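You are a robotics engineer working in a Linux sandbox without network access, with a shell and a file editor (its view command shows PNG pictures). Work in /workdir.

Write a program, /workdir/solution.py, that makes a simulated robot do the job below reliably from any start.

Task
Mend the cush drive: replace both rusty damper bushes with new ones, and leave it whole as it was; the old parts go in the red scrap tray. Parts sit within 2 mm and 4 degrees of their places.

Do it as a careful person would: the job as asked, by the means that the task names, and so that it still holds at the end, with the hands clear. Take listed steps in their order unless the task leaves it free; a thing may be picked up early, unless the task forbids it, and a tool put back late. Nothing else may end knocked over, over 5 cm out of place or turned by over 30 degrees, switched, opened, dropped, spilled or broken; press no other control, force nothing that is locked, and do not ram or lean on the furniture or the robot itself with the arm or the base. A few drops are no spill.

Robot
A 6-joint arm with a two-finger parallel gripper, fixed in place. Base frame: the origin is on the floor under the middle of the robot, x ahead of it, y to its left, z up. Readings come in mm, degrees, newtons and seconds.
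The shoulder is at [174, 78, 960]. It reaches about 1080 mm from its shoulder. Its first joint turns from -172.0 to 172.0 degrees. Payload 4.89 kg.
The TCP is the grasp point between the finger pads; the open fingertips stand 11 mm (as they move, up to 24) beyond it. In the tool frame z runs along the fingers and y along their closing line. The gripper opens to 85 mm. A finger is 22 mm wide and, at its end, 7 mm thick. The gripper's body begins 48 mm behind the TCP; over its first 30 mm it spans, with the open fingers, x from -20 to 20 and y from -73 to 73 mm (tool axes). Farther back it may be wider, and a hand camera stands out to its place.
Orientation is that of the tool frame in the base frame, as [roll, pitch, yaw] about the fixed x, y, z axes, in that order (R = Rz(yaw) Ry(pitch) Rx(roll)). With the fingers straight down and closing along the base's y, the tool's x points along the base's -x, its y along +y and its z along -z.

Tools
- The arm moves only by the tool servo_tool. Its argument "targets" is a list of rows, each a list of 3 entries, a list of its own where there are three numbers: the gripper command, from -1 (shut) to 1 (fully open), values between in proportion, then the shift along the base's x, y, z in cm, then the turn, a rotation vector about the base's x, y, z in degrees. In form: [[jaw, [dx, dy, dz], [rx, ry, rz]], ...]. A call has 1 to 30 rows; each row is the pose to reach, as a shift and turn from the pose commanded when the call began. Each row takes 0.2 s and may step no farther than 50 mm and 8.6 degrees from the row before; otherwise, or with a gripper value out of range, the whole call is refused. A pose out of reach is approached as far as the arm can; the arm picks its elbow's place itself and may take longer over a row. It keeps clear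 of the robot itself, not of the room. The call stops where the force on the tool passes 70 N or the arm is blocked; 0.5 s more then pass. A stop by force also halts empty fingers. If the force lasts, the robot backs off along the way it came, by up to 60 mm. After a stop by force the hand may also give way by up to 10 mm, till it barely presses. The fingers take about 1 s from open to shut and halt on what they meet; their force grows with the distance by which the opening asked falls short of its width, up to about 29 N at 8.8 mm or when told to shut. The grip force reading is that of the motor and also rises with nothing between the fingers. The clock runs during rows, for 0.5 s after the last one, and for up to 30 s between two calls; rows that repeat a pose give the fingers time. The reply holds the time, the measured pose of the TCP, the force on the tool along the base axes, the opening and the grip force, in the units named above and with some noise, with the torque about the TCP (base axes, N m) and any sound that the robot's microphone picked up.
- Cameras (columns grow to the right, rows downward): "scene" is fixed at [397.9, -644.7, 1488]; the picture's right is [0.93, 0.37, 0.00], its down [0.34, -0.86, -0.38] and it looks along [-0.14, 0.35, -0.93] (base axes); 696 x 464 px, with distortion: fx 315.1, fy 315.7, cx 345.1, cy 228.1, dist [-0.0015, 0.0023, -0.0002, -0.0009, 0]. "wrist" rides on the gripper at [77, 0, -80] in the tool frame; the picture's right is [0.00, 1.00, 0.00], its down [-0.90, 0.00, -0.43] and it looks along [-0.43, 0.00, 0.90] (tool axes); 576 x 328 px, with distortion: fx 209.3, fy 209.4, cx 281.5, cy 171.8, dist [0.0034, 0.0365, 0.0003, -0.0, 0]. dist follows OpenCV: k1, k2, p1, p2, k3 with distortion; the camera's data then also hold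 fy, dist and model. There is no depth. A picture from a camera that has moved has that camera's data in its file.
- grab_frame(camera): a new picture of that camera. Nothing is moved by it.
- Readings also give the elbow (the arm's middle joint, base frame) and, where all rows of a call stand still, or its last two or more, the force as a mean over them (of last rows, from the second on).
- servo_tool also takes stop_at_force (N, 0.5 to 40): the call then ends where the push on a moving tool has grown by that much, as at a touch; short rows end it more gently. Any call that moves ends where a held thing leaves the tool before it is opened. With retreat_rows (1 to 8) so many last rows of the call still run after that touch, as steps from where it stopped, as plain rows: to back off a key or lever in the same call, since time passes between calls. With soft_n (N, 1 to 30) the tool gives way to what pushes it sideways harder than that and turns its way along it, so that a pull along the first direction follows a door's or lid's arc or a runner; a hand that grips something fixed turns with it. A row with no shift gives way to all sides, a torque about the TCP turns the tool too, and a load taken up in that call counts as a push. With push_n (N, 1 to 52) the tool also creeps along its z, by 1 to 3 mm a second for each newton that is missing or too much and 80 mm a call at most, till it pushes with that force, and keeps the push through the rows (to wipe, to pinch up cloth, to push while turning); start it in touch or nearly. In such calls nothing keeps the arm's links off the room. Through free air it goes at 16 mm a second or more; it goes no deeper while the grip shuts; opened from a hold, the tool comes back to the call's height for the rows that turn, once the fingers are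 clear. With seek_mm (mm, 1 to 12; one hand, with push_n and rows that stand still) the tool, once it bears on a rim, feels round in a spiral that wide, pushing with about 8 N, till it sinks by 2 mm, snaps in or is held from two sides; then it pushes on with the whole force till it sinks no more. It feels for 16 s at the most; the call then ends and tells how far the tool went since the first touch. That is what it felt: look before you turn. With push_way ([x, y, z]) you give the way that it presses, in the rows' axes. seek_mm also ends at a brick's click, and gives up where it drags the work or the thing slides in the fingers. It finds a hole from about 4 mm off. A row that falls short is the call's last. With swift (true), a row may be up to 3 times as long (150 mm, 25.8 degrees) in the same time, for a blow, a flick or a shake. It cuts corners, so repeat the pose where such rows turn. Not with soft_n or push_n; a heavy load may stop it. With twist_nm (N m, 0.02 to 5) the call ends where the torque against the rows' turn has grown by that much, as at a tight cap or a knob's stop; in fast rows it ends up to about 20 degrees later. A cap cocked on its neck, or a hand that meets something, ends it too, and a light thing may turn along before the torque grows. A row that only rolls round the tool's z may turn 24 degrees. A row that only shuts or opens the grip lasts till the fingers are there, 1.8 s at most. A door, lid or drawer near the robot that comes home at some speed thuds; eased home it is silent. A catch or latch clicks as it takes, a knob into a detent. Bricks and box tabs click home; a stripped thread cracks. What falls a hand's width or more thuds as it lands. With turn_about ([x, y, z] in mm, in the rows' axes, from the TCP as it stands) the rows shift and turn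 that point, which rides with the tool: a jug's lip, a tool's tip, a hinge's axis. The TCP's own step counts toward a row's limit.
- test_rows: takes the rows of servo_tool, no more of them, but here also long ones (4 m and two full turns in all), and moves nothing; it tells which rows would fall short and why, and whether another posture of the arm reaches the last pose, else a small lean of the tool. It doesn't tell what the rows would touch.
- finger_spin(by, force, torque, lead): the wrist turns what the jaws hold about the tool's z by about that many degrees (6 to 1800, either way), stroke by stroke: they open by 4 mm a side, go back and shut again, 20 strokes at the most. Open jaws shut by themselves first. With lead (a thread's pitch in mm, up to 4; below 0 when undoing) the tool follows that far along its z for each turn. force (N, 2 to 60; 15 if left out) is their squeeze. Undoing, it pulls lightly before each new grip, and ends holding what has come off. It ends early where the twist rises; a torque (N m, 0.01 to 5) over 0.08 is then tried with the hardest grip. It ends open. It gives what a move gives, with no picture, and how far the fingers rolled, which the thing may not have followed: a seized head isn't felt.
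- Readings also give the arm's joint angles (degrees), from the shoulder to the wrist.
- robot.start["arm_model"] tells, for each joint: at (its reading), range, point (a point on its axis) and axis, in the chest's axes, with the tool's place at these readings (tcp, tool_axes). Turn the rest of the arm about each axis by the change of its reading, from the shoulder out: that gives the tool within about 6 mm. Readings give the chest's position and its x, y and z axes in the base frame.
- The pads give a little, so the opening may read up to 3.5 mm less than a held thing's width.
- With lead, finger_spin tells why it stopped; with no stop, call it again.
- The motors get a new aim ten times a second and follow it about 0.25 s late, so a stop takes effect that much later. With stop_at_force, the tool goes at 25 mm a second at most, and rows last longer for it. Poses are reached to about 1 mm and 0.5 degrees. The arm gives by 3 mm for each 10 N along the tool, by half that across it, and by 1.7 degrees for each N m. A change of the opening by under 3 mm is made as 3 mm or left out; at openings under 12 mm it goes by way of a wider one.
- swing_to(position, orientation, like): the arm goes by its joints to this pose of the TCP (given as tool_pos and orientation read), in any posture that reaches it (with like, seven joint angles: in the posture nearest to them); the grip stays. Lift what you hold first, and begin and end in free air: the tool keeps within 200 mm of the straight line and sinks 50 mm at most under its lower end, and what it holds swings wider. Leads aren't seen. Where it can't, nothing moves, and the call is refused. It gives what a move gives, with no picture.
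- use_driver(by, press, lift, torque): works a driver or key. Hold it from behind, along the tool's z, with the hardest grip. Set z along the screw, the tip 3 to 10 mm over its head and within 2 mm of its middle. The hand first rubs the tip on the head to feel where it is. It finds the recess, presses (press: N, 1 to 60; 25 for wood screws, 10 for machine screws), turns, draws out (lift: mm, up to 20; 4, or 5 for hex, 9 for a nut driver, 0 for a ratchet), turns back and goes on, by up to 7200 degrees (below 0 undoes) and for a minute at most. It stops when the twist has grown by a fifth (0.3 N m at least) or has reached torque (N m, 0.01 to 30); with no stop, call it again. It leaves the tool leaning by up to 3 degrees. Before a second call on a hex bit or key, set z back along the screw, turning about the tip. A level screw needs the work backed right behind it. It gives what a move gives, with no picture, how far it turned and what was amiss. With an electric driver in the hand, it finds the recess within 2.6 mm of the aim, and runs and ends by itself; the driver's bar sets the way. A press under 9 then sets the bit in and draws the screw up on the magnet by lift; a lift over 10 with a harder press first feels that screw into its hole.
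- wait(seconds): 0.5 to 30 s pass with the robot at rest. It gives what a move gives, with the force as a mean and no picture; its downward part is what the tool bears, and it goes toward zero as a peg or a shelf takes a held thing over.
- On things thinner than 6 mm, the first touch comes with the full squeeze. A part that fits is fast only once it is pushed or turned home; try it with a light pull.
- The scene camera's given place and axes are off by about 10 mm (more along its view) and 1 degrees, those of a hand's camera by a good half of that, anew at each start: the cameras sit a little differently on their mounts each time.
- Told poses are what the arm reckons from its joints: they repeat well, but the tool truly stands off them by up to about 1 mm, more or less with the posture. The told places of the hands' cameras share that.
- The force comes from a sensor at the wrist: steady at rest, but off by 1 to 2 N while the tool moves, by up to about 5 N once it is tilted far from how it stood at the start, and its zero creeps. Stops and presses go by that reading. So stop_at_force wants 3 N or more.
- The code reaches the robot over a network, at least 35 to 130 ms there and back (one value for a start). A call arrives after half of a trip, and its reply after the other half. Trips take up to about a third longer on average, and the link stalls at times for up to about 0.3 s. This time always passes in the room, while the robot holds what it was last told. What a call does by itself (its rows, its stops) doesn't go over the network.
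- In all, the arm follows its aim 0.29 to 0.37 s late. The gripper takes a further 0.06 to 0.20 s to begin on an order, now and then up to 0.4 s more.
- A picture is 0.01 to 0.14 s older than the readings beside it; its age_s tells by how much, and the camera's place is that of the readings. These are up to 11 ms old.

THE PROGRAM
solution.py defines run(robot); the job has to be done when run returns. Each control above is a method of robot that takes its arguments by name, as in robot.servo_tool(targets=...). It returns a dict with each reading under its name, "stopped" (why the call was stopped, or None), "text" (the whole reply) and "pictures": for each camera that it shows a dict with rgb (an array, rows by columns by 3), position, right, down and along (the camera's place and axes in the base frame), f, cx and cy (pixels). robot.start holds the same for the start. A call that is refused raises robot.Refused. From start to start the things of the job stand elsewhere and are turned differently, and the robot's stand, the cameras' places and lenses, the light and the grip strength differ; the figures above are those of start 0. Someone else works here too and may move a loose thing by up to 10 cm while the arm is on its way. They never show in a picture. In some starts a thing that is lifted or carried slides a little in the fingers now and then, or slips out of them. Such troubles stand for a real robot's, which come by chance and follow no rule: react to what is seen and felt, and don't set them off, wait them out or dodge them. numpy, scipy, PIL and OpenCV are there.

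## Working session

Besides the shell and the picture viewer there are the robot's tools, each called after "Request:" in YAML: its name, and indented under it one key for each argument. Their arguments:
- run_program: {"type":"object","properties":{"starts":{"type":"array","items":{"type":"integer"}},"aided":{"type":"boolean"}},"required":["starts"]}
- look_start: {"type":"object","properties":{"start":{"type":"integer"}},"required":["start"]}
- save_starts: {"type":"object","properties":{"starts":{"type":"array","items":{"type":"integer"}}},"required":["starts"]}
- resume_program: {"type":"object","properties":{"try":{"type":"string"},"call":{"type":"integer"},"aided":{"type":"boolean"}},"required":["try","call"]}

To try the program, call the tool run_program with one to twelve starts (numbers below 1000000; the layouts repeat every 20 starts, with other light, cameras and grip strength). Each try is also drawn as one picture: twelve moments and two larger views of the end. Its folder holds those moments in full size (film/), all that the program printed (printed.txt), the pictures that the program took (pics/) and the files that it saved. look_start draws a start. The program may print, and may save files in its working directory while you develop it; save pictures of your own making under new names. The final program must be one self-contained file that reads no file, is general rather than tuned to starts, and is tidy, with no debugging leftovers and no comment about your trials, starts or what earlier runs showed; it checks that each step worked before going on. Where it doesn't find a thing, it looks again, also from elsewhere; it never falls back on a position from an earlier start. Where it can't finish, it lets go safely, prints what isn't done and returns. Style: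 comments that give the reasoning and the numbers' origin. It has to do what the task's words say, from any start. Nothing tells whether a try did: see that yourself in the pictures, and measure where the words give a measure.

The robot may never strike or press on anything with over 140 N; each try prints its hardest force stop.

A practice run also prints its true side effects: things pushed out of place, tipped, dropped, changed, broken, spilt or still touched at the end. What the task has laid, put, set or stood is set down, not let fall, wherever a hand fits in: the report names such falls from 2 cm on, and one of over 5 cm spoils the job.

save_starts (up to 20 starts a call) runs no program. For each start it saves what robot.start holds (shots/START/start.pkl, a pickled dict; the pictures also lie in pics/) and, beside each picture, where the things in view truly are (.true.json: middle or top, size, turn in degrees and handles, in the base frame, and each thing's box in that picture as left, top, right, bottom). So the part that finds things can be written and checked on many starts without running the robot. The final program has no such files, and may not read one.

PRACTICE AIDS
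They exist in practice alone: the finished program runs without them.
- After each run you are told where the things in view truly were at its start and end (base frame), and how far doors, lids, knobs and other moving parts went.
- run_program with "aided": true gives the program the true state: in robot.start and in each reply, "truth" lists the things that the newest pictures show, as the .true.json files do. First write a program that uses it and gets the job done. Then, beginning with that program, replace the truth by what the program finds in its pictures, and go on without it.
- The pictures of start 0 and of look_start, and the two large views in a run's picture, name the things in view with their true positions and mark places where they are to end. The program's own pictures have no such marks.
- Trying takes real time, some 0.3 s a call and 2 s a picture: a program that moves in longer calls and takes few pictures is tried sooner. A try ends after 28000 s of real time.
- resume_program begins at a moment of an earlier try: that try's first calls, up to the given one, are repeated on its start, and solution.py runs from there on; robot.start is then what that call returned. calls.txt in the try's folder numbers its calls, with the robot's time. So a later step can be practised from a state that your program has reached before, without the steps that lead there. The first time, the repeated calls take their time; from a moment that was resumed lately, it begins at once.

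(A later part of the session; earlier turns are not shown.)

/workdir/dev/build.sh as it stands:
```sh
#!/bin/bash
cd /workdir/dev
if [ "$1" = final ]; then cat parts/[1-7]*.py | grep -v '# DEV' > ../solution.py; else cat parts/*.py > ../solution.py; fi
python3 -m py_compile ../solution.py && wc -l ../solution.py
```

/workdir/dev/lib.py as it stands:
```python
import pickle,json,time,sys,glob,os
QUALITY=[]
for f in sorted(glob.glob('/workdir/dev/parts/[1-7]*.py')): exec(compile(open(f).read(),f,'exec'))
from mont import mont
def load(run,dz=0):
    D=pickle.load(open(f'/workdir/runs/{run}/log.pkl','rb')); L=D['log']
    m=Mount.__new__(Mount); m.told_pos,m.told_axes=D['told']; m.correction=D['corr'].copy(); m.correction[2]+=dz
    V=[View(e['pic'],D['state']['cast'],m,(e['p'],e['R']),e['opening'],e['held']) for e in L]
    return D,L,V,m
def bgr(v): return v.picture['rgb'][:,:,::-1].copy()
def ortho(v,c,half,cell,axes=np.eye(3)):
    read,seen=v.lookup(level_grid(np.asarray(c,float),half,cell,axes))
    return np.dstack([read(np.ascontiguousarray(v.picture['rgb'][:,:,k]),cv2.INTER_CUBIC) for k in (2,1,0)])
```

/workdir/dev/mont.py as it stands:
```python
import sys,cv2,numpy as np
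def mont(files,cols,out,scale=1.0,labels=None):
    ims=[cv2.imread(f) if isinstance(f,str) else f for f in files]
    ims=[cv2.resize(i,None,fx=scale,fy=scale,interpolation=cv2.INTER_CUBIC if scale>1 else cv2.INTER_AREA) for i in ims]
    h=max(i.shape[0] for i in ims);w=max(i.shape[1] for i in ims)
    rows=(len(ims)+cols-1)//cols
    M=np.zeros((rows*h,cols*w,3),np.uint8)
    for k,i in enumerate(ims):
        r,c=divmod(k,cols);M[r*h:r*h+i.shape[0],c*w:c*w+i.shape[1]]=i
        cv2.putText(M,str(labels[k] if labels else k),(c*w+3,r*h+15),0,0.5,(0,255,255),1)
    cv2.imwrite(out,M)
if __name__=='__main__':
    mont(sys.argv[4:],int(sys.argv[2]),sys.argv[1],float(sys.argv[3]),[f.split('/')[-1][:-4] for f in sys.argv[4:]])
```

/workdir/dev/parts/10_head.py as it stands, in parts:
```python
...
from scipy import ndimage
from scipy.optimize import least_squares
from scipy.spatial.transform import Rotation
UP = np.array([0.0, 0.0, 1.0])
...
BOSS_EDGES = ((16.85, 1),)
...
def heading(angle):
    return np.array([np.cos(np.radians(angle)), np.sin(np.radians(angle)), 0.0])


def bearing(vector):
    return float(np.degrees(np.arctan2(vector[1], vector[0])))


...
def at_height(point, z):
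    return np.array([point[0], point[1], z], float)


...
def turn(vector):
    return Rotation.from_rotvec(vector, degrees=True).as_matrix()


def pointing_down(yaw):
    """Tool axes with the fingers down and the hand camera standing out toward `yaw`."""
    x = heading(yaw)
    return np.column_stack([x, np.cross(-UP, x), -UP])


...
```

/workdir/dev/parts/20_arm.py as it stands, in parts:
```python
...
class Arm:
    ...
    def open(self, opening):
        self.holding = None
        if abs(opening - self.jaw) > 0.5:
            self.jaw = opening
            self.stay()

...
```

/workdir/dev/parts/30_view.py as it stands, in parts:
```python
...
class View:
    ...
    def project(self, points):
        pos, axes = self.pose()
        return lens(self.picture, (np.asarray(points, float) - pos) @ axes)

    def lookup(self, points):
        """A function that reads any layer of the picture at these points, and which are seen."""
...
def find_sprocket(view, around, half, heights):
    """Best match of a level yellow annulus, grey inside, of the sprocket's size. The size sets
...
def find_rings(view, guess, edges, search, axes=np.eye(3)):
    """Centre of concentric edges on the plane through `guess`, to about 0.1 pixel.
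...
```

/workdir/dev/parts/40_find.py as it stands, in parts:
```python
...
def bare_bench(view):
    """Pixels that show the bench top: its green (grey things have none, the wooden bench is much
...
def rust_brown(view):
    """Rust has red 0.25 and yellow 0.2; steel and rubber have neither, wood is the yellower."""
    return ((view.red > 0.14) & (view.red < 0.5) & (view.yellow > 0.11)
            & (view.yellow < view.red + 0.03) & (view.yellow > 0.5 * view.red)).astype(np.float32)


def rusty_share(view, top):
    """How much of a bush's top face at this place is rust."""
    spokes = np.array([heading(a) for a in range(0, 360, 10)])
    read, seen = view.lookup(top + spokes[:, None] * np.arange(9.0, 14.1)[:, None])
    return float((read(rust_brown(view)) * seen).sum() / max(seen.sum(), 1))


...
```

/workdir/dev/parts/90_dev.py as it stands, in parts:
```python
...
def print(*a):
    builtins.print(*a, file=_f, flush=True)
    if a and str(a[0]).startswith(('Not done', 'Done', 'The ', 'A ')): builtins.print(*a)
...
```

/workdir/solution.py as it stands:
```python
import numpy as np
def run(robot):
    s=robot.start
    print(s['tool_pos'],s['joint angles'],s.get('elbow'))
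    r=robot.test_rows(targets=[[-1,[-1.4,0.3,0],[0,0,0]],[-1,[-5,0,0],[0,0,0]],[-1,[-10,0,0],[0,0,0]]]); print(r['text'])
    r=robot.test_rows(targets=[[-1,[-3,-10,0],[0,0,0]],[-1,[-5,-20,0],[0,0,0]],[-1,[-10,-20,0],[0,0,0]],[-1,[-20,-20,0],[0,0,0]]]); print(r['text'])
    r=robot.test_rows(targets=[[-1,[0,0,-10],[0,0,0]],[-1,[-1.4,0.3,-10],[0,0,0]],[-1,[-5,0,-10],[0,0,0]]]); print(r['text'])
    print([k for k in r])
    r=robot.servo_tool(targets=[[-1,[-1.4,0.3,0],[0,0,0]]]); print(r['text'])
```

Request:
resume_program:
  try: "012_start20"
  call: 50

```text
start 20: the program ran to its end; ended at 74 s after 4 calls; force stops 0; side effects: cush carrier is still touched; picture: runs/013_start20/film.png
truly, at the start (base frame, mm): damper bush middle [167.0, -772.0, 755.0], turned 7.0 degrees; damper bush middle [90.0, -671.0, 755.0], turned -130.0 degrees; damper bush middle [281.0, -655.0, 807.0], turned -180.0 degrees; sprocket carrier middle [310.0, -685.0, 829.0], turned -180.0 degrees; rusty damper bush middle [281.0, -715.0, 807.0], turned -180.0 degrees; cush scrap top [-20.0, -795.0, 744.0], turned -19.0 degrees; red scrap tray middle [-20.0, -795.0, 753.0], turned -19.0 degrees; cush drive leaflet middle [157.0, -1021.0, 873.0], turned 175.0 degrees
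truly, at the end (base frame, mm): damper bush middle [167.0, -772.0, 755.0], turned 7.0 degrees; damper bush middle [340.0, -715.0, 807.0], turned -180.0 degrees; damper bush middle [90.0, -671.0, 755.0], turned -130.0 degrees; damper bush middle [281.0, -655.0, 807.0], turned -180.0 degrees; sprocket carrier middle [-1.0, -598.0, 903.0], turned -180.0 degrees; rusty damper bush middle [281.0, -715.0, 807.0], turned -180.0 degrees; rusty damper bush middle [340.0, -655.0, 807.0], turned -180.0 degrees; cush scrap top [-20.0, -795.0, 744.0], turned -19.0 degrees; red scrap tray middle [-20.0, -795.0, 753.0], turned -19.0 degrees
[0.2, -598.4, 933.3] [-108.5, 19.4, 0.0, 98.9, 118.3, 90.2, -18.6] [21.9, -135.9, 1361.0]
would fall short: row 1, 2, 3 (row 1: the arm would meet the robot's body; short by 13.0 mm and 0.0 degrees; no clear posture reaches the last pose from here; it does with the tool turned by [0.0, 30.0, 0.0] degrees about the base axes)
every row is in reach
would fall short: row 3 (row 3: the arm would meet the robot's body; short by 33.0 mm and 0.0 degrees; no clear posture reaches the last pose from here; it does with the tool turned by [0.0, 15.0, 0.0] degrees about the base axes)
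['stopped', 'text', 'would fall short', 'pictures']
clock: 73.7
tool_pos: [-0.8, -598.5, 933.3]
orientation: [-179.8, 0.0, 90.1]
contact_force: [0.4, -0.8, -5.3]
wrist_torque: [0.13, 0.06, -0.01]
opening: 42.0
grip_force: 34.3
joint angles: [-108.6, 19.4, 0.0, 98.9, 118.3, 90.2, -18.7]
elbow: [21.9, -135.9, 1361.0]
out of reach, approached as far as the arm can: row 1 (row 1: the arm would meet the robot's body; short by 13.0 mm and 0.0 degrees)
joints allow a turn about the tool's z of: [190.0, -150.0]
chest position: [-0.0, -0.5, 960.1]
chest axes: [[1.0, 0.0, 0.0], [0.0, 1.0, 0.0001], [0.0, -0.0001, 1.0]]
```

View /workdir/dev/a.png

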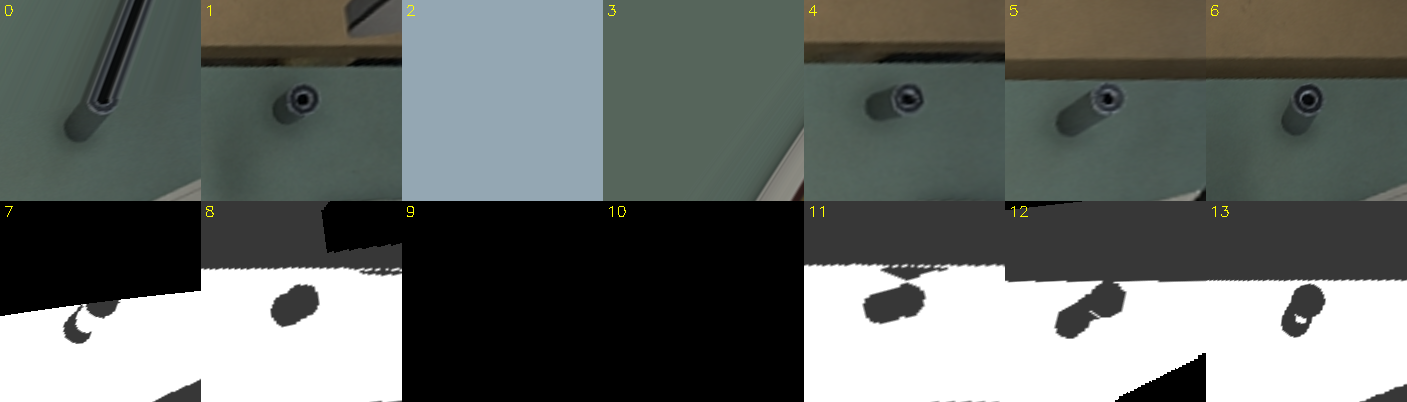

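```bash
cd /workdir
sed -i "s/^DROP = .*/DROP = ((1, 2, 3, 4, 3, 4), ('across', 'across', 'across', 'up', 'down'), (0.0, 1.0))/" dev/parts/90_dev.py && dev/build.sh
```

```text
1027 ../solution.py
```

Request:
run_program:
  starts: [41,42,43,45,50,51,52,53,54,57,58,59]
  aided: true

```text
start 41: the program ran to its end; ended at 150 s after 96 calls; force stops 0; side effects: cush worn was dropped, not set down; picture: runs/014_start41/film.png
truly, at the start (base frame, mm): damper bush middle [684.0, 86.0, 755.0], turned 179.0 degrees; damper bush middle [550.0, -45.0, 755.0], turned -29.0 degrees; sprocket carrier middle [535.0, 310.0, 829.0], turned -90.0 degrees; cush scrap top [539.0, 129.0, 744.0], turned 63.0 degrees; red scrap tray middle [539.0, 129.0, 753.0], turned 63.0 degrees; steel plate middle [468.0, 518.0, 750.0], turned -69.0 degrees; pressure plate middle [612.0, 518.0, 760.0], turned -80.0 degrees; plate rest middle [540.0, 588.0, 744.0], turned -90.0 degrees; cush drive leaflet middle [844.0, 206.0, 873.0], turned -87.0 degrees
truly, at the end (base frame, mm): damper bush middle [684.0, 86.0, 755.0], turned 179.0 degrees; damper bush middle [565.0, 340.0, 807.0], turned -90.0 degrees; damper bush middle [550.0, -45.0, 755.0], turned -29.0 degrees; damper bush middle [505.0, 280.0, 807.0], turned -90.0 degrees; sprocket carrier middle [676.0, -59.0, 767.0], turned -90.0 degrees; rusty damper bush middle [561.0, 136.0, 759.0], turned -30.0 degrees; rusty damper bush middle [432.0, 336.0, 756.0], turned -90.0 degrees; cush scrap top [539.0, 129.0, 744.0], turned 63.0 degrees; red scrap tray middle [539.0, 129.0, 753.0], turned 63.0 degrees; cush drive leaflet middle [844.0, 206.0, 873.0], turned -87.0 degrees; steel plate middle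 [468.0, 518.0, 750.0], turned -69.0 degrees; pressure plate middle [612.0, 518.0, 760.0], turned -80.0 degrees; plate rest middle [540.0, 588.0, 744.0], turned -90.0 degrees
Not done: Slipped()
damper bush [ 149. -224.   15.] r 269.0 tilt 0
damper bush [  15. -355.   15.] r 355.0 tilt 0
sprocket carrier [ 141. -369.   27.] r 395.0 tilt 0
rusty damper bush [-103.   26.   16.] r 106.0 tilt 90

start 42: the program ran to its end; ended at 189 s after 117 calls; force stops 0; side effects: none; picture: runs/014_start42/film.png
truly, at the start (base frame, mm): damper bush middle [664.0, 405.0, 755.0], turned 117.0 degrees; damper bush middle [425.0, 568.0, 755.0], turned 94.0 degrees; sprocket carrier middle [301.0, 527.0, 829.0], turned -45.0 degrees; cush scrap top [491.0, 354.0, 744.0], turned 168.0 degrees; steel plate middle [106.0, 626.0, 750.0], turned -24.0 degrees; pressure plate middle [208.0, 728.0, 760.0], turned -35.0 degrees; plate rest middle [107.0, 727.0, 744.0], turned -45.0 degrees
truly, at the end (base frame, mm): damper bush middle [412.0, 502.0, 755.0], turned 92.0 degrees; damper bush middle [301.0, 569.0, 807.0], turned -45.0 degrees; damper bush middle [425.0, 568.0, 755.0], turned 94.0 degrees; damper bush middle [301.0, 485.0, 807.0], turned -45.0 degrees; sprocket carrier middle [535.0, 512.0, 767.0], turned -45.0 degrees; rusty damper bush middle [512.0, 365.0, 759.0], turned -6.0 degrees; rusty damper bush middle [470.0, 335.0, 759.0], turned -10.0 degrees; cush scrap top [491.0, 354.0, 744.0], turned 168.0 degrees; red scrap tray middle [491.0, 354.0, 753.0], turned 168.0 degrees; pressure plate middle [208.0, 728.0, 760.0], turned -35.0 degrees; steel plate middle [106.0, 626.0, 750.0], turned -24.0 degrees; cush drive leaflet middle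 [641.0, 671.0, 873.0], turned -49.0 degrees; plate rest middle [107.0, 727.0, 744.0], turned -45.0 degrees; steel plate middle [109.0, 827.0, 750.0], turned -10.0 degrees; steel plate middle [7.0, 725.0, 750.0], turned -38.0 degrees
Not done: Slipped()
damper bush [112. -25.  15.] r 115.0 tilt 0
damper bush [125.  41.  15.] r 131.0 tilt 0
sprocket carrier [235. -15.  27.] r 235.0 tilt 0

start 43: the program ran to its end; ended at 219 s after 138 calls; force stops 0; side effects: none; picture: runs/014_start43/film.png
truly, at the start (base frame, mm): damper bush middle [705.0, 85.0, 755.0], turned -52.0 degrees; damper bush middle [545.0, 41.0, 755.0], turned 102.0 degrees; sprocket carrier middle [585.0, 210.0, 829.0], turned -90.0 degrees; cush scrap top [669.0, -156.0, 744.0], turned -112.0 degrees; steel plate middle [518.0, 418.0, 750.0], turned -69.0 degrees; pressure plate middle [662.0, 418.0, 760.0], turned -80.0 degrees; plate rest middle [590.0, 488.0, 744.0], turned -90.0 degrees
truly, at the end (base frame, mm): damper bush middle [632.0, 209.0, 820.0], turned 168.0 degrees; damper bush middle [615.0, 240.0, 807.0], turned -89.0 degrees; damper bush middle [615.0, 180.0, 807.0], turned 37.0 degrees; damper bush middle [555.0, 180.0, 807.0], turned -90.0 degrees; sprocket carrier middle [495.0, -80.0, 767.0], turned -90.0 degrees; rusty damper bush middle [689.0, -162.0, 759.0], turned -60.0 degrees; rusty damper bush middle [642.0, -150.0, 759.0], turned -58.0 degrees; cush scrap top [669.0, -156.0, 744.0], turned -112.0 degrees; steel plate middle [518.0, 418.0, 750.0], turned -69.0 degrees; pressure plate middle [662.0, 418.0, 760.0], turned -80.0 degrees; plate rest middle [590.0, 488.0, 744.0], turned -90.0 degrees; steel plate middle [518.0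, 558.0, 750.0], turned -83.0 degrees; steel plate middle [662.0, 558.0, 750.0], turned -55.0 degrees; cush drive leaflet middle [898.0, 33.0, 873.0], turned -96.0 degrees
Not done: Slipped()
damper bush [47. -2. 80.] r 47.0 tilt 60
sprocket carrier [ -90. -291.   27.] r 304.0 tilt 0

start 45: the program ran to its end; ended at 197 s after 117 calls; force stops 0; side effects: none; picture: runs/014_start45/film.png
truly, at the start (base frame, mm): damper bush middle [362.0, 664.0, 755.0], turned -18.0 degrees; damper bush middle [440.0, 559.0, 755.0], turned 132.0 degrees; sprocket carrier middle [230.0, 668.0, 829.0], turned -45.0 degrees; cush scrap top [288.0, 498.0, 744.0], turned -84.0 degrees; red scrap tray middle [288.0, 498.0, 753.0], turned -84.0 degrees; cush drive leaflet middle [542.0, 785.0, 873.0], turned -59.0 degrees
truly, at the end (base frame, mm): damper bush middle [363.0, 666.0, 755.0], turned -20.0 degrees; damper bush middle [230.0, 710.0, 807.0], turned -45.0 degrees; damper bush middle [298.0, 595.0, 756.0], turned 50.0 degrees; damper bush middle [230.0, 626.0, 807.0], turned -45.0 degrees; sprocket carrier middle [467.0, 428.0, 767.0], turned -45.0 degrees; rusty damper bush middle [297.0, 523.0, 759.0], turned 21.0 degrees; rusty damper bush middle [278.0, 474.0, 759.0], turned 26.0 degrees; cush scrap top [288.0, 498.0, 744.0], turned -84.0 degrees; red scrap tray middle [288.0, 498.0, 753.0], turned -84.0 degrees; cush drive leaflet middle [542.0, 785.0, 873.0], turned -59.0 degrees; pressure plate middle [137.0, 870.0, 760.0], turned -35.0 degrees; steel plate middle [35.0, 768.0, 750.0], turned -24.0 degrees; plate rest middle [37.0, 868.0, 744.0], turned -45.0 degrees; steel plate middle [38.0, 969.0, 750.0], turned -10.0 degrees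; steel plate middle [-64.0, 867.0, 750.0], turned -38.0 degrees
Not done: Slipped()
damper bush [133.  -2.  15.] r 133.0 tilt 0
damper bush [ 68. -73.  16.] r 100.0 tilt 90
sprocket carrier [ 237. -240.   27.] r 338.0 tilt 0

start 50: the program ran to its end; ended at 205 s after 127 calls; force stops 0; side effects: none; picture: runs/014_start50/film.png
truly, at the start (base frame, mm): damper bush middle [633.0, 623.0, 755.0], turned 49.0 degrees; damper bush middle [337.0, 666.0, 755.0], turned 132.0 degrees; sprocket carrier middle [265.0, 774.0, 829.0], turned -45.0 degrees; cush scrap top [444.0, 576.0, 744.0], turned -126.0 degrees
truly, at the end (base frame, mm): damper bush middle [633.0, 708.0, 755.0], turned 53.0 degrees; damper bush middle [265.0, 816.0, 807.0], turned -45.0 degrees; damper bush middle [331.0, 683.0, 755.0], turned 128.0 degrees; damper bush middle [265.0, 732.0, 807.0], turned -45.0 degrees; sprocket carrier middle [475.0, 757.0, 767.0], turned -45.0 degrees; rusty damper bush middle [458.0, 596.0, 759.0], turned 11.0 degrees; rusty damper bush middle [432.0, 557.0, 759.0], turned 9.0 degrees; cush scrap top [444.0, 576.0, 744.0], turned -126.0 degrees; red scrap tray middle [444.0, 576.0, 753.0], turned -126.0 degrees; cush drive leaflet middle [562.0, 924.0, 873.0], turned -36.0 degrees; steel plate middle [71.0, 874.0, 750.0], turned -24.0 degrees; pressure plate middle [172.0, 976.0, 760.0], turned -35.0 degrees; plate rest middle [72.0, 974.0, 744.0], turned -45.0 degrees
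Not done: Slipped()
damper bush [368. -66.  15.] r 373.0 tilt 0
damper bush [ 66. -91.  15.] r 112.0 tilt 0
sprocket carrier [210. -17.  27.] r 210.0 tilt 0

start 51: the program ran to its end; ended at 183 s after 118 calls; force stops 0; side effects: none; picture: runs/014_start51/film.png
truly, at the start (base frame, mm): damper bush middle [561.0, -402.0, 755.0], turned 148.0 degrees; damper bush middle [379.0, -568.0, 755.0], turned -97.0 degrees; sprocket carrier middle [597.0, -230.0, 829.0], turned -135.0 degrees; rusty damper bush middle [598.0, -188.0, 807.0], turned -135.0 degrees; cush scrap top [405.0, -347.0, 744.0], turned -53.0 degrees; steel plate middle [697.0, -35.0, 750.0], turned -114.0 degrees; steel plate middle [796.0, 64.0, 750.0], turned -128.0 degrees
truly, at the end (base frame, mm): damper bush middle [599.0, -186.0, 820.0], turned 98.0 degrees; damper bush middle [640.0, -230.0, 807.0], turned -135.0 degrees; damper bush middle [379.0, -568.0, 755.0], turned -97.0 degrees; damper bush middle [556.0, -230.0, 807.0], turned -135.0 degrees; sprocket carrier middle [475.0, -491.0, 767.0], turned -134.0 degrees; rusty damper bush middle [391.0, -330.0, 759.0], turned -90.0 degrees; rusty damper bush middle [425.0, -363.0, 759.0], turned -90.0 degrees; cush scrap top [405.0, -347.0, 744.0], turned -53.0 degrees; steel plate middle [697.0, -35.0, 750.0], turned -114.0 degrees; pressure plate middle [799.0, -137.0, 760.0], turned -125.0 degrees; red scrap tray middle [405.0, -347.0, 753.0], turned -53.0 degrees; plate rest middle [798.0, -37.0, 744.0], turned -135.0 degrees; steel plate middle [796.0, 64.0, 750.0], turned -128.0 degrees; steel plate middle [898.0, -38.0, 750.0], turned -100.0 degrees; cush drive leaflet middle [644.0, -571.0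, 873.0], turned -131.0 degrees
Not done: Slipped()
damper bush [ 2. 44. 79.] r 44.0 tilt 10
damper bush [-218. -338.   14.] r 403.0 tilt 0
sprocket carrier [-122. -261.   26.] r 288.0 tilt 0

start 52: the program ran to its end; ended at 181 s after 117 calls; force stops 0; side effects: none; picture: runs/014_start52/film.png
truly, at the start (base frame, mm): damper bush middle [576.0, 398.0, 755.0], turned 139.0 degrees; damper bush middle [492.0, 395.0, 755.0], turned -80.0 degrees; sprocket carrier middle [300.0, 527.0, 829.0], turned -45.0 degrees; cush scrap top [537.0, 262.0, 744.0], turned -45.0 degrees; red scrap tray middle [537.0, 262.0, 753.0], turned -45.0 degrees
truly, at the end (base frame, mm): damper bush middle [576.0, 398.0, 755.0], turned 139.0 degrees; damper bush middle [300.0, 569.0, 807.0], turned -45.0 degrees; damper bush middle [452.0, 433.0, 756.0], turned -134.0 degrees; damper bush middle [300.0, 485.0, 807.0], turned -45.0 degrees; sprocket carrier middle [369.0, 344.0, 767.0], turned -45.0 degrees; rusty damper bush middle [559.0, 271.0, 759.0], turned -17.0 degrees; rusty damper bush middle [517.0, 248.0, 759.0], turned -16.0 degrees; cush scrap top [537.0, 262.0, 744.0], turned -45.0 degrees; red scrap tray middle [537.0, 262.0, 753.0], turned -45.0 degrees; cush drive leaflet middle [693.0, 613.0, 873.0], turned -34.0 degrees; pressure plate middle [208.0, 728.0, 760.0], turned -35.0 degrees; steel plate middle [106.0, 627.0, 750.0], turned -24.0 degrees
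Not done: Slipped()
damper bush [ 276. -128.   16.] r 304.0 tilt 0
damper bush [152. -93.  17.] r 178.0 tilt 90
sprocket carrier [  69. -182.   28.] r 195.0 tilt 0

start 53: the program ran to its end; ended at 122 s after 77 calls; force stops 0; side effects: cush worn was dropped, not set down; picture: runs/014_start53/film.png
truly, at the start (base frame, mm): damper bush middle [875.0, 37.0, 755.0], turned -146.0 degrees; damper bush middle [896.0, -167.0, 755.0], turned -35.0 degrees; sprocket carrier middle [735.0, 210.0, 829.0], turned -90.0 degrees; cush scrap top [742.0, -86.0, 744.0], turned -21.0 degrees
truly, at the end (base frame, mm): damper bush middle [875.0, 37.0, 755.0], turned -146.0 degrees; damper bush middle [765.0, 239.0, 807.0], turned -90.0 degrees; damper bush middle [896.0, -167.0, 755.0], turned -35.0 degrees; damper bush middle [705.0, 180.0, 807.0], turned -90.0 degrees; sprocket carrier middle [639.0, 51.0, 767.0], turned -90.0 degrees; rusty damper bush middle [800.0, 106.0, 755.0], turned 20.0 degrees; rusty damper bush middle [705.0, 239.0, 807.0], turned -90.0 degrees; cush scrap top [742.0, -86.0, 744.0], turned -21.0 degrees; red scrap tray middle [742.0, -86.0, 753.0], turned -21.0 degrees; cush drive leaflet middle [1070.0, 31.0, 873.0], turned -81.0 degrees
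Not done: Slipped()
damper bush [ 140. -173.   15.] r 222.0 tilt 0
damper bush [ 161. -377.   15.] r 410.0 tilt 0
sprocket carrier [ -96. -159.   27.] r 185.0 tilt 0
rusty damper bush [  65. -104.   15.] r 122.0 tilt 180

start 54: the program ran to its end; ended at 150 s after 95 calls; force stops 0; side effects: cush worn was dropped, not set down; picture: runs/014_start54/film.png
truly, at the start (base frame, mm): damper bush middle [717.0, 181.0, 755.0], turned 176.0 degrees; damper bush middle [663.0, 81.0, 755.0], turned -147.0 degrees; damper bush middle [605.0, 280.0, 807.0], turned -90.0 degrees; sprocket carrier middle [635.0, 310.0, 829.0], turned -90.0 degrees; cush scrap top [704.0, -123.0, 744.0], turned -57.0 degrees; red scrap tray middle [704.0, -123.0, 753.0], turned -57.0 degrees
truly, at the end (base frame, mm): damper bush middle [717.0, 181.0, 755.0], turned 176.0 degrees; damper bush middle [665.0, 340.0, 807.0], turned -90.0 degrees; damper bush middle [663.0, 81.0, 755.0], turned -147.0 degrees; damper bush middle [605.0, 280.0, 807.0], turned -90.0 degrees; sprocket carrier middle [545.0, 25.0, 767.0], turned -90.0 degrees; rusty damper bush middle [707.0, -5.0, 755.0], turned -66.0 degrees; rusty damper bush middle [728.0, -130.0, 759.0], turned -56.0 degrees; cush scrap top [704.0, -123.0, 744.0], turned -57.0 degrees; red scrap tray middle [704.0, -123.0, 753.0], turned -57.0 degrees; cush drive leaflet middle [952.0, 226.0, 873.0], turned -83.0 degrees
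Not done: Slipped()
damper bush [  82. -129.   15.] r 153.0 tilt 0
damper bush [  28. -229.   15.] r 231.0 tilt 0
sprocket carrier [ -90. -285.   27.] r 299.0 tilt 0
rusty damper bush [  72. -315.   15.] r 323.0 tilt 0

start 57: the program ran to its end; ended at 210 s after 138 calls; force stops 0; side effects: none; picture: runs/014_start57/film.png
truly, at the start (base frame, mm): damper bush middle [457.0, -322.0, 755.0], turned 63.0 degrees; damper bush middle [534.0, -330.0, 755.0], turned 129.0 degrees; sprocket carrier middle [668.0, -159.0, 829.0], turned -135.0 degrees; rusty damper bush middle [668.0, -117.0, 807.0], turned -135.0 degrees; cush scrap top [430.0, -445.0, 744.0], turned 48.0 degrees; red scrap tray middle [430.0, -445.0, 753.0], turned 48.0 degrees
truly, at the end (base frame, mm): damper bush middle [747.0, -361.0, 756.0], turned -85.0 degrees; damper bush middle [710.0, -159.0, 807.0], turned -135.0 degrees; damper bush middle [668.0, -117.0, 807.0], turned 74.0 degrees; damper bush middle [626.0, -159.0, 807.0], turned -135.0 degrees; sprocket carrier middle [482.0, -208.0, 767.0], turned -135.0 degrees; rusty damper bush middle [413.0, -425.0, 759.0], turned -96.0 degrees; rusty damper bush middle [443.0, -463.0, 759.0], turned -95.0 degrees; cush scrap top [430.0, -445.0, 744.0], turned 48.0 degrees; cush drive leaflet middle [796.0, -466.0, 873.0], turned -148.0 degrees; pressure plate middle [870.0, -66.0, 760.0], turned -125.0 degrees; steel plate middle [768.0, 35.0, 750.0], turned -114.0 degrees; plate rest middle [868.0, 34.0, 744.0], turned -135.0 degrees; red scrap tray middle [430.0, -445.0, 753.0], turned 48.0 degrees; steel plate middle [969.0, 33.0, 750.0], turned -100.0 degrees; steel plate middle [867.0, 134.0, 750.0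], turned -128.0 degrees
Not done: Slipped()
damper bush [  79. -202.   16.] r 217.0 tilt 90
sprocket carrier [-186.  -49.   27.] r 192.0 tilt 0

start 58: the program ran to its end; ended at 186 s after 118 calls; force stops 0; side effects: none; picture: runs/014_start58/film.png
truly, at the start (base frame, mm): damper bush middle [617.0, 39.0, 755.0], turned -104.0 degrees; damper bush middle [637.0, 164.0, 755.0], turned -174.0 degrees; sprocket carrier middle [535.0, 310.0, 829.0], turned -90.0 degrees; cush scrap top [490.0, 123.0, 744.0], turned 54.0 degrees; steel plate middle [468.0, 518.0, 750.0], turned -69.0 degrees; steel plate middle [468.0, 658.0, 750.0], turned -83.0 degrees; plate rest middle [540.0, 588.0, 744.0], turned -90.0 degrees; clutch lifter middle [465.0, 788.0, 755.0], turned -90.0 degrees; pressure plate middle [612.0, 518.0, 760.0], turned -80.0 degrees
truly, at the end (base frame, mm): damper bush middle [567.0, 282.0, 821.0], turned -174.0 degrees; damper bush middle [565.0, 339.0, 807.0], turned -90.0 degrees; damper bush middle [637.0, 164.0, 755.0], turned -174.0 degrees; damper bush middle [505.0, 280.0, 807.0], turned -90.0 degrees; sprocket carrier middle [542.0, -66.0, 767.0], turned -90.0 degrees; rusty damper bush middle [510.0, 130.0, 759.0], turned -29.0 degrees; rusty damper bush middle [464.0, 118.0, 759.0], turned -31.0 degrees; cush scrap top [490.0, 123.0, 744.0], turned 54.0 degrees; red scrap tray middle [490.0, 123.0, 753.0], turned 54.0 degrees; pressure plate middle [612.0, 518.0, 760.0], turned -80.0 degrees; steel plate middle [468.0, 518.0, 750.0], turned -69.0 degrees; cush drive leaflet middle [878.0, 154.0, 873.0], turned -77.0 degrees; plate rest middle [540.0, 588.0, 744.0], turned -90.0 degrees; steel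 plate middle [612.0, 658.0, 750.0], turned -55.0 degrees; steel plate middle [468.0, 658.0, 750.0], turned -83.0 degrees
Not done: Slipped()
damper bush [ 33. -27.  81.] r 43.0 tilt 14
damper bush [ 103. -145.   15.] r 178.0 tilt 0
sprocket carrier [   8. -375.   27.] r 376.0 tilt 0

start 59: the program ran to its end; ended at 150 s after 95 calls; force stops 0; side effects: cush worn was dropped, not set down; picture: runs/014_start59/film.png
truly, at the start (base frame, mm): damper bush middle [695.0, -7.0, 755.0], turned 150.0 degrees; damper bush middle [697.0, 87.0, 755.0], turned 42.0 degrees; sprocket carrier middle [585.0, 310.0, 829.0], turned -90.0 degrees; cush scrap top [553.0, 135.0, 744.0], turned -51.0 degrees; red scrap tray middle [553.0, 135.0, 753.0], turned -51.0 degrees
truly, at the end (base frame, mm): damper bush middle [695.0, -7.0, 755.0], turned 150.0 degrees; damper bush middle [615.0, 340.0, 807.0], turned -90.0 degrees; damper bush middle [697.0, 87.0, 755.0], turned 42.0 degrees; damper bush middle [555.0, 280.0, 807.0], turned -90.0 degrees; sprocket carrier middle [495.0, -53.0, 767.0], turned -90.0 degrees; rusty damper bush middle [575.0, 139.0, 759.0], turned -30.0 degrees; rusty damper bush middle [566.0, 211.0, 781.0], turned -52.0 degrees; cush scrap top [553.0, 135.0, 744.0], turned -50.0 degrees; red scrap tray middle [553.0, 135.0, 753.0], turned -50.0 degrees; cush drive leaflet middle [900.0, 209.0, 873.0], turned -96.0 degrees; steel plate middle [518.0, 518.0, 750.0], turned -69.0 degrees; pressure plate middle [662.0, 518.0, 760.0], turned -80.0 degrees
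Not done: Slipped()
damper bush [ 110. -317.   15.] r 336.0 tilt 0
damper bush [ 112. -223.   15.] r 250.0 tilt 0
sprocket carrier [ -90. -363.   27.] r 374.0 tilt 0
rusty damper bush [-19. -99.  41.] r 101.0 tilt 0
```

```bash
cd /workdir && cat > dev/t9.py <<'E'
import sys; sys.path.insert(0,'/workdir/dev')
from lib import *
ims=[];lab=[]
for run in ['014_start%d'%s for s in (41,43,45,51,52,57,58,59,42)]+['012_start23','012_start24','012_start35']:
    D,L,V,m=load(run); drive=D['state']['drive']
    ims.append(bgr(V[-1])[:300,80:500]); lab.append(run[4:])
mont(ims,4,'/workdir/dev/a.png',1.0,lab)
E
python3 dev/t9.py
```

```text
(no output)
```

View /workdir/dev/a.png

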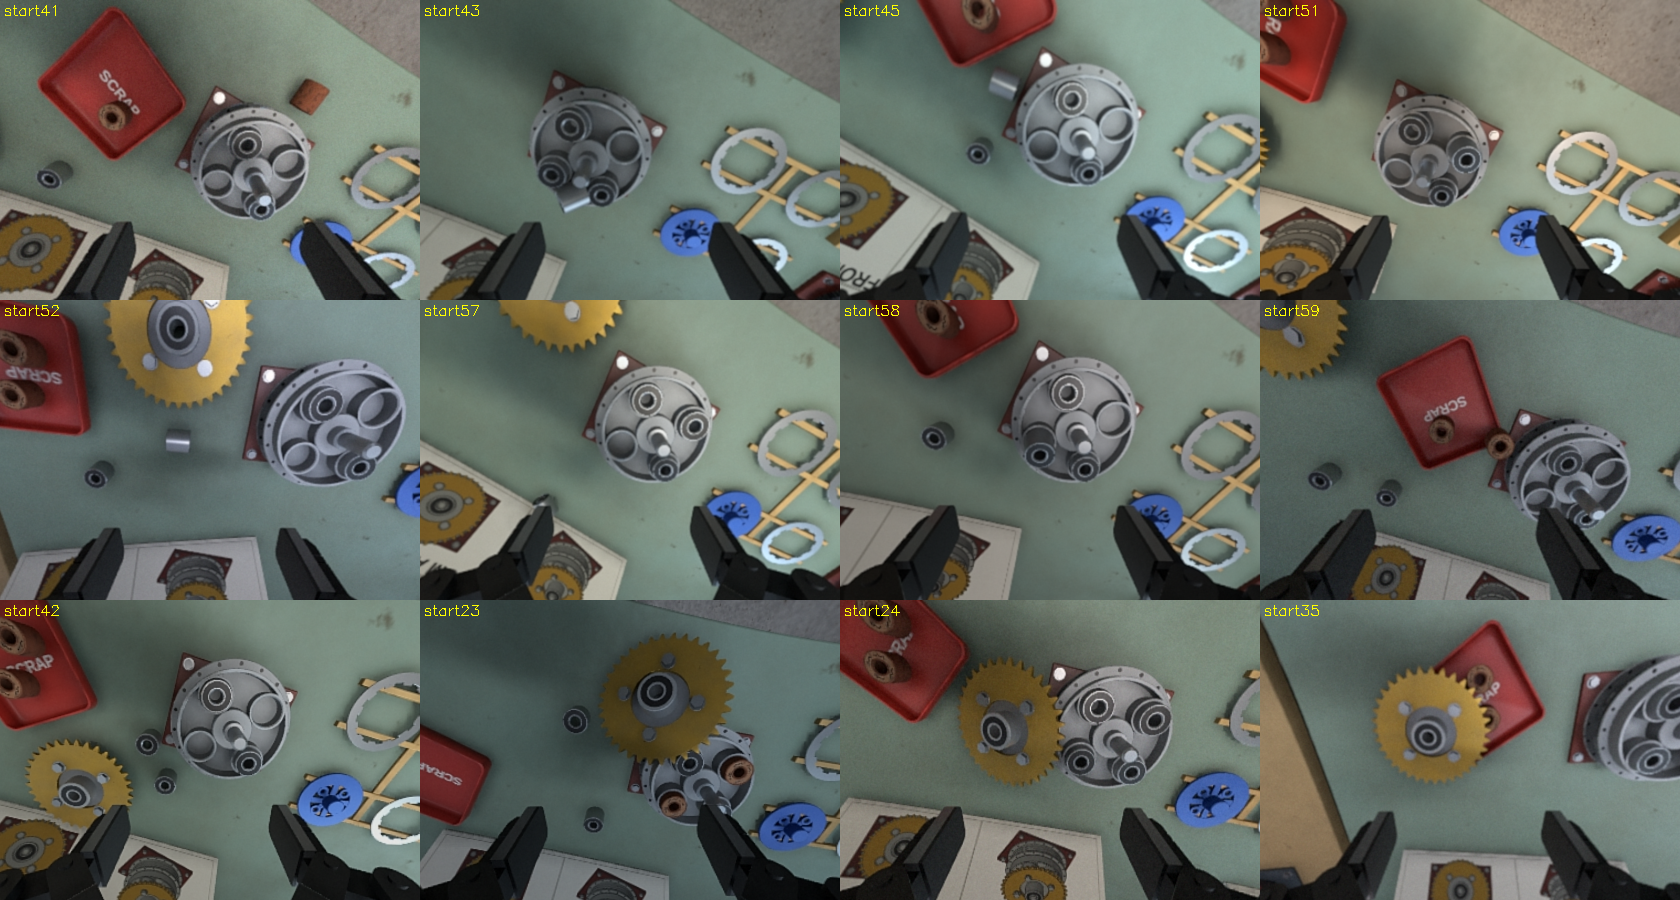

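```bash
cd /workdir && cat > dev/t10.py <<'E'
import sys; sys.path.insert(0,'/workdir/dev')
from lib import *
np.set_printoptions(linewidth=250,precision=2,suppress=True)
sp=np.array([heading(a) for a in np.arange(0,360,10)])
for r in sorted(glob.glob('/workdir/runs/009_*')+glob.glob('/workdir/runs/01[0124]_*')):
    run=os.path.basename(r)
    D,L,V,m=load(run); S=D['state']; drive=S['drive']
    i=[k for k,e in enumerate(L) if e['tag']=='inspect']
    if not i: continue
    v=V[i[0]]; o=[]
    for k in range(4):
        c=drive+BUSH_SEATED*UP+POCKET_CIRCLE*heading(S['pins']+90*k)
        read,seen=v.lookup(c+sp[:,None]*np.arange(9,14.1)[:,None])
        o.append('%.2f(%5.2f %5.2f)'%(rusty_share(v,c),np.median(read(v.red)),np.median(read(v.yellow))))
    b=S['carrier']-18*UP; 
    v=[v for v,e in zip(V,L) if e['tag']=='measure_drive'][0]
    read,seen=v.lookup(drive+98*UP+sp[:,None]*np.arange(55,65.1)[:,None])
    print(run[4:],*o,'disc %.2f %.2f'%(np.median(read(v.red)),np.median(read(v.yellow))))
E
python3 dev/t10.py | awk 'NR%2==1'; python3 dev/mont.py dev/a.png 1 2.0 runs/009_start10/film/$(ls runs/009_start10/film | head -1)
```

```text
start10 0.99( 0.24  0.19) 0.00(-0.03 -0.03) 1.00( 0.28  0.24) 0.00( 0.04  0.05) disc 0.19 0.70
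start16 0.00(-0.02 -0.02) 1.00( 0.29  0.24) 0.00( 0.02  0.01) 1.00( 0.26  0.21) disc 0.22 0.69
start1 1.00( 0.28  0.22) 0.00(-0.02 -0.02) 1.00( 0.30  0.24) 0.00( 0.01 -0.01) disc 0.22 0.69
start4 1.00( 0.26  0.20) 0.00(-0.03 -0.03) 1.00( 0.28  0.22) 0.00( 0.01  0.01) disc 0.20 0.70
start6 0.99( 0.28  0.22) 0.00(-0.00 -0.02) 1.00( 0.30  0.23) 0.00( 0.03 -0.01) disc 0.22 0.69
start11 0.00(-0.01 -0.02) 1.00( 0.29  0.24) 0.00( 0.00  0.01) 1.00( 0.27  0.22) disc 0.21 0.71
start14 1.00( 0.27  0.22) 0.00(-0.01 -0.02) 1.00( 0.29  0.24) 0.00( 0.02  0.00) disc 0.20 0.69
start18 1.00( 0.26  0.21) 0.00(-0.01 -0.02) 1.00( 0.29  0.24) 0.00( 0.03  0.01) disc 0.20 0.68
start9 0.00(-0.01 -0.02) 1.00( 0.30  0.24) 0.00( 0.00 -0.01) 0.99( 0.29  0.23) disc 0.22 0.69
start26 1.00( 0.26  0.20) 0.00(-0.01 -0.03) 1.00( 0.29  0.24) 0.00( 0.03  0.04) disc 0.20 0.69
start28 0.00(-0.03 -0.04) 1.00( 0.30  0.24) 0.00( 0.05  0.05) 0.98( 0.23  0.18) disc 0.21 0.70
start31 0.00(-0.02 -0.03) 1.00( 0.29  0.24) 0.00( 0.00 -0.01) 1.00( 0.28  0.23) disc 0.21 0.69
start35 1.00( 0.29  0.23) 0.00(-0.01 -0.02) 1.00( 0.30  0.23) 0.00( 0.01 -0.02) disc 0.21 0.68
start42 1.00( 0.28  0.22) 0.00(-0.01 -0.03) 1.00( 0.29  0.23) 0.00( 0.00 -0.01) disc 0.21 0.71
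start45 0.99( 0.25  0.20) 0.00(-0.03 -0.03) 1.00( 0.29  0.23) 0.00( 0.02  0.03) disc 0.20 0.69
start51 0.00(-0.02 -0.03) 1.00( 0.29  0.23) 0.00( 0.02  0.02) 1.00( 0.25  0.19) disc 0.21 0.70
start53 1.00( 0.27  0.21) 0.00(-0.02 -0.03) 1.00( 0.29  0.24) 0.00( 0.01  0.01) disc 0.22 0.71
start57 0.00(-0.03 -0.03) 1.00( 0.30  0.25) 0.00( 0.03  0.04) 0.99( 0.24  0.19) disc 0.20 0.70
start59 1.00( 0.28  0.22) 0.00(-0.01 -0.03) 1.00( 0.30  0.24) 0.00( 0.02 -0.00) disc 0.22 0.70
```

View /workdir/dev/a.png

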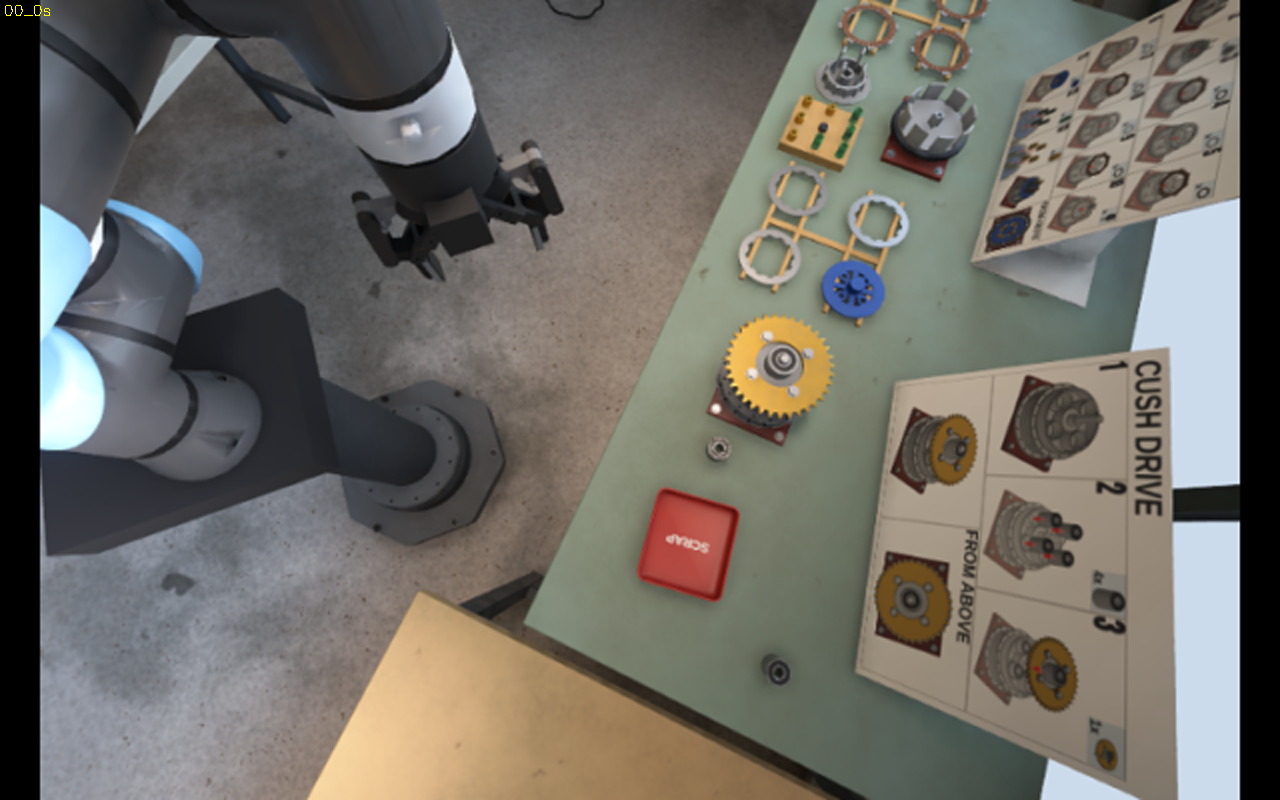

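```bash
cd /workdir && cat > dev/parts/45_fit.py <<'E'
def silhouette(view, centre, axis, radius, height):
    """The pixels that a cylinder covers, as a mask."""
    frame = tilted(axis)
    circle = np.array([heading(a) for a in range(0, 360, 15)]) @ frame.T * radius
    rims = centre + np.vstack([circle + axis * height / 2, circle - axis * height / 2])
    mask = np.zeros(view.grey.shape, np.uint8)
    corners = cv2.convexHull(np.round(view.project(rims) * 16).astype(np.int32))
    return cv2.fillConvexPoly(mask, corners, 1, shift=4)


def fit_cylinder(views, layers, starts, radius, height):
    """The cylinder whose silhouettes take in the most of the layers, which are +1 on the thing,
    -1 off it and 0 where that can't be told. `starts` are (centre, axis) pairs to try from.
    Returns (mean of the layers inside, centre, axis)."""

    def pose(x):
        return x[:3], tilted(UP) @ turn([x[3], x[4], 0.0]) @ UP

    def cost(x):
        masks = [silhouette(view, *pose(x), radius, height) for view in views]
        return -sum(cv2.mean(layer, mask)[0] * cv2.countNonZero(mask)
                    for layer, mask in zip(layers, masks))

    def refine(x, steps):
        simplex = np.vstack([x, x + np.diag([5.0, 5.0, 5.0, 15.0, 15.0])])
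        return minimize(cost, x, method="Nelder-Mead",
                        options={"initial_simplex": simplex, "maxfev": steps, "xatol": 0.2})

    fits = [refine(np.concatenate([centre, lean_of(axis)[:2]]), 80) for centre, axis in starts]
    best = refine(min(fits, key=lambda fit: fit.fun).x, 300)
    area = sum(silhouette(view, *pose(best.x), radius, height).sum() for view in views)
    return (-best.fun / max(area, 1), *pose(best.x))


def cross_rays(views, points):
    """The point nearest to the lines of sight from each view through its point."""
    across, total = np.zeros((3, 3)), np.zeros(3)
    for view, point in zip(views, points):
        ray = point - view.pose()[0]
        drop = np.eye(3) - np.outer(ray, ray) / (ray @ ray)
        across, total = across + drop, total + drop @ point
    return np.linalg.solve(across, total)


E
python3 - <<'E'
p='/workdir/dev/parts/10_head.py'; s=open(p).read()
s=s.replace("from scipy.optimize import least_squares","from scipy.optimize import least_squares, minimize")
s=s.replace('''def pointing_down(yaw):''','''def tilt_of(axis):
    return float(np.degrees(np.arccos(np.clip(axis[2], -1.0, 1.0))))


def lean_of(axis):
    """The level rotation vector that takes the vertical to `axis`."""
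    return heading(bearing(axis) + 90) * tilt_of(axis)


def tilted(axis):
    """The base axes, leant over so that z lies along `axis`."""
    return turn(lean_of(axis))


def pointing_down(yaw):''')
open(p,'w').write(s)
p='/workdir/dev/parts/45_fit.py'; s=open(p).read()
s=s.replace("tilted(UP) @ turn([x[3], x[4], 0.0]) @ UP","turn([x[3], x[4], 0.0]) @ UP")
open(p,'w').write(s)
E
cat > dev/t11.py <<'E'
import sys; sys.path.insert(0,'/workdir/dev')
from lib import *
np.set_printoptions(linewidth=250,precision=1,suppress=True)
ims=[]
for s in (23,24,35,27,28,31,32,21,25):
    D,L,V,m=load('012_start%d'%s); S=D['state']; drive=S['drive']
    t=[t for t in L[-4]['truth'] if 'carrier' in t['name']][0]
    t0=time.time()
    con,seen=find_sprocket(V[-4],at_height(L[-4]['p'],0),320,drive[2]+np.arange(30,141,10))
    vs=V[-3:]
    layers=[(np.clip((v.yellow-0.42)/0.15,-1,1)*v.clear).astype(np.float32) for v in vs]
    q,c,ax=fit_cylinder(vs,layers,[(seen,UP)],73,6)
    boss=c+21*ax
    QUALITY.clear()
    rings=[(v,find_rings(v,boss,BOSS_EDGES,10,tilted(ax))) for v in vs]
    rings=[(v,r[0]) for v,r in rings if r]
    b2=cross_rays(*zip(*rings)) if len(rings)>1 else None
    print(s,'con %.2f'%con,seen-c,'q %.2f'%q,'tilt %.1f'%tilt_of(ax),'true',t['tilt'],'centre err',c-6*ax-t['centre'],'ring err',None if b2 is None else b2-27*ax-t['centre'],[x[:2] for x in QUALITY],'%.1fs'%(time.time()-t0))
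E
python3 dev/t11.py
```

```text
23 con 0.56 [ 6.3  5.7 -2.6] q 0.39 tilt 38.1 true 35 centre err [ 0.6  0.7 -4.5] ring err [1.6 1.5 0.5] [(0.86, 0.83), (0.87, 0.92), (0.88, 1.0)] 0.3s
24 con 0.44 [  5.5   6.3 -10.7] q 0.38 tilt 29.1 true 26 centre err [-0.6 -1.  -3.5] ring err [-1.   1.   1.5] [(0.83, 0.88), (0.87, 1.0), (0.85, 0.92)] 0.3s
35 con 0.50 [-3.1  2.1  9.2] q 0.37 tilt 4.4 true 4 centre err [-0.3  1.1 -5.1] ring err [-0.5 -0.2 -0.1] [(0.79, 1.0), (0.8, 1.0), (0.82, 1.0)] 0.3s
27 con 0.26 [-10.8 -20.4  57. ] q 0.29 tilt 50.4 true 180 centre err [ -4.   30.9 -48. ] ring err None [(0.13, 0.0), (0.0, 0.0), (0.18, 0.17)] 0.2s
28 con 0.52 [ 1.8 -1.   2.5] q 0.39 tilt 1.9 true 0 centre err [ 0.2  0.  -5.3] ring err [1.4 0.3 1.1] [(0.85, 1.0), (0.83, 1.0), (0.85, 1.0)] 0.3s
31 con 0.49 [1.4 1.1 0.9] q 0.28 tilt 3.3 true 0 centre err [-0.8 -1.  -4. ] ring err [0.8 3.1 1.4] [(0.75, 0.88), (0.6, 0.69), (0.78, 0.92)] 0.3s
32 con 0.52 [-2.5  0.9  2.6] q 0.33 tilt 2.3 true 0 centre err [ 1.1 -0.8 -5.8] ring err [-0.8  0.2 -0.6] [(0.78, 1.0), (0.73, 1.0), (0.82, 1.0)] 0.3s
21 con 0.52 [ 1.4  1.7 -0.1] q 0.38 tilt 3.7 true 0 centre err [ 0.9 -0.1 -5.2] ring err [-1.7 -1.5 -0.2] [(0.86, 1.0), (0.79, 1.0), (0.85, 1.0)] 0.3s
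25 con 0.50 [ 2.1 -0.1 -0.1] q 0.38 tilt 2.9 true 0 centre err [ 0.1  1.9 -5.3] ring err [-0.5 -0.8 -0.1] [(0.86, 1.0), (0.81, 1.0), (0.85, 1.0)] 0.3s
```

```bash
cd /workdir && cat > dev/t12.py <<'E'
import sys; sys.path.insert(0,'/workdir/dev')
from lib import *
ims=[]
for s in (45,52,57,41,59,53):
    D,L,V,m=load('014_start%d'%s); S=D['state']; drive=S['drive']
    t=[t for e in L[-4:] for t in e['truth'] if 'bush' in t['name'] and (t['tilt']>20 or abs(t['centre'][2]-781)<3)][0]
    for v in V[-3:]:
        u,w=np.round(v.project(np.array(t['centre']))).astype(int); h=40
        def crop(a): return cv2.copyMakeBorder(a,200,200,200,200,cv2.BORDER_CONSTANT)[w+200-h:w+200+h,u+200-h:u+200+h]
        g=np.clip(128+(0.06-(v.yellow-v.red)/2)*2000,0,255).astype(np.uint8)
        ims.append(crop(bgr(v)))
        if s in (45,52,57): ims+= [crop(np.dstack([g]*3)),crop(np.dstack([(255-bare_bench(v)*255).astype(np.uint8)]*3))]
        else: ims+=[crop(np.dstack([(rust_brown(v)*255).astype(np.uint8)]*3)),crop(np.dstack([np.clip(x*400,0,255).astype(np.uint8) for x in (v.yellow*0,v.yellow,v.red)]))]
mont(ims,9,'/workdir/dev/a.png',2.2,['']*len(ims))
E
python3 dev/t12.py
```

```text
(no output)
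```

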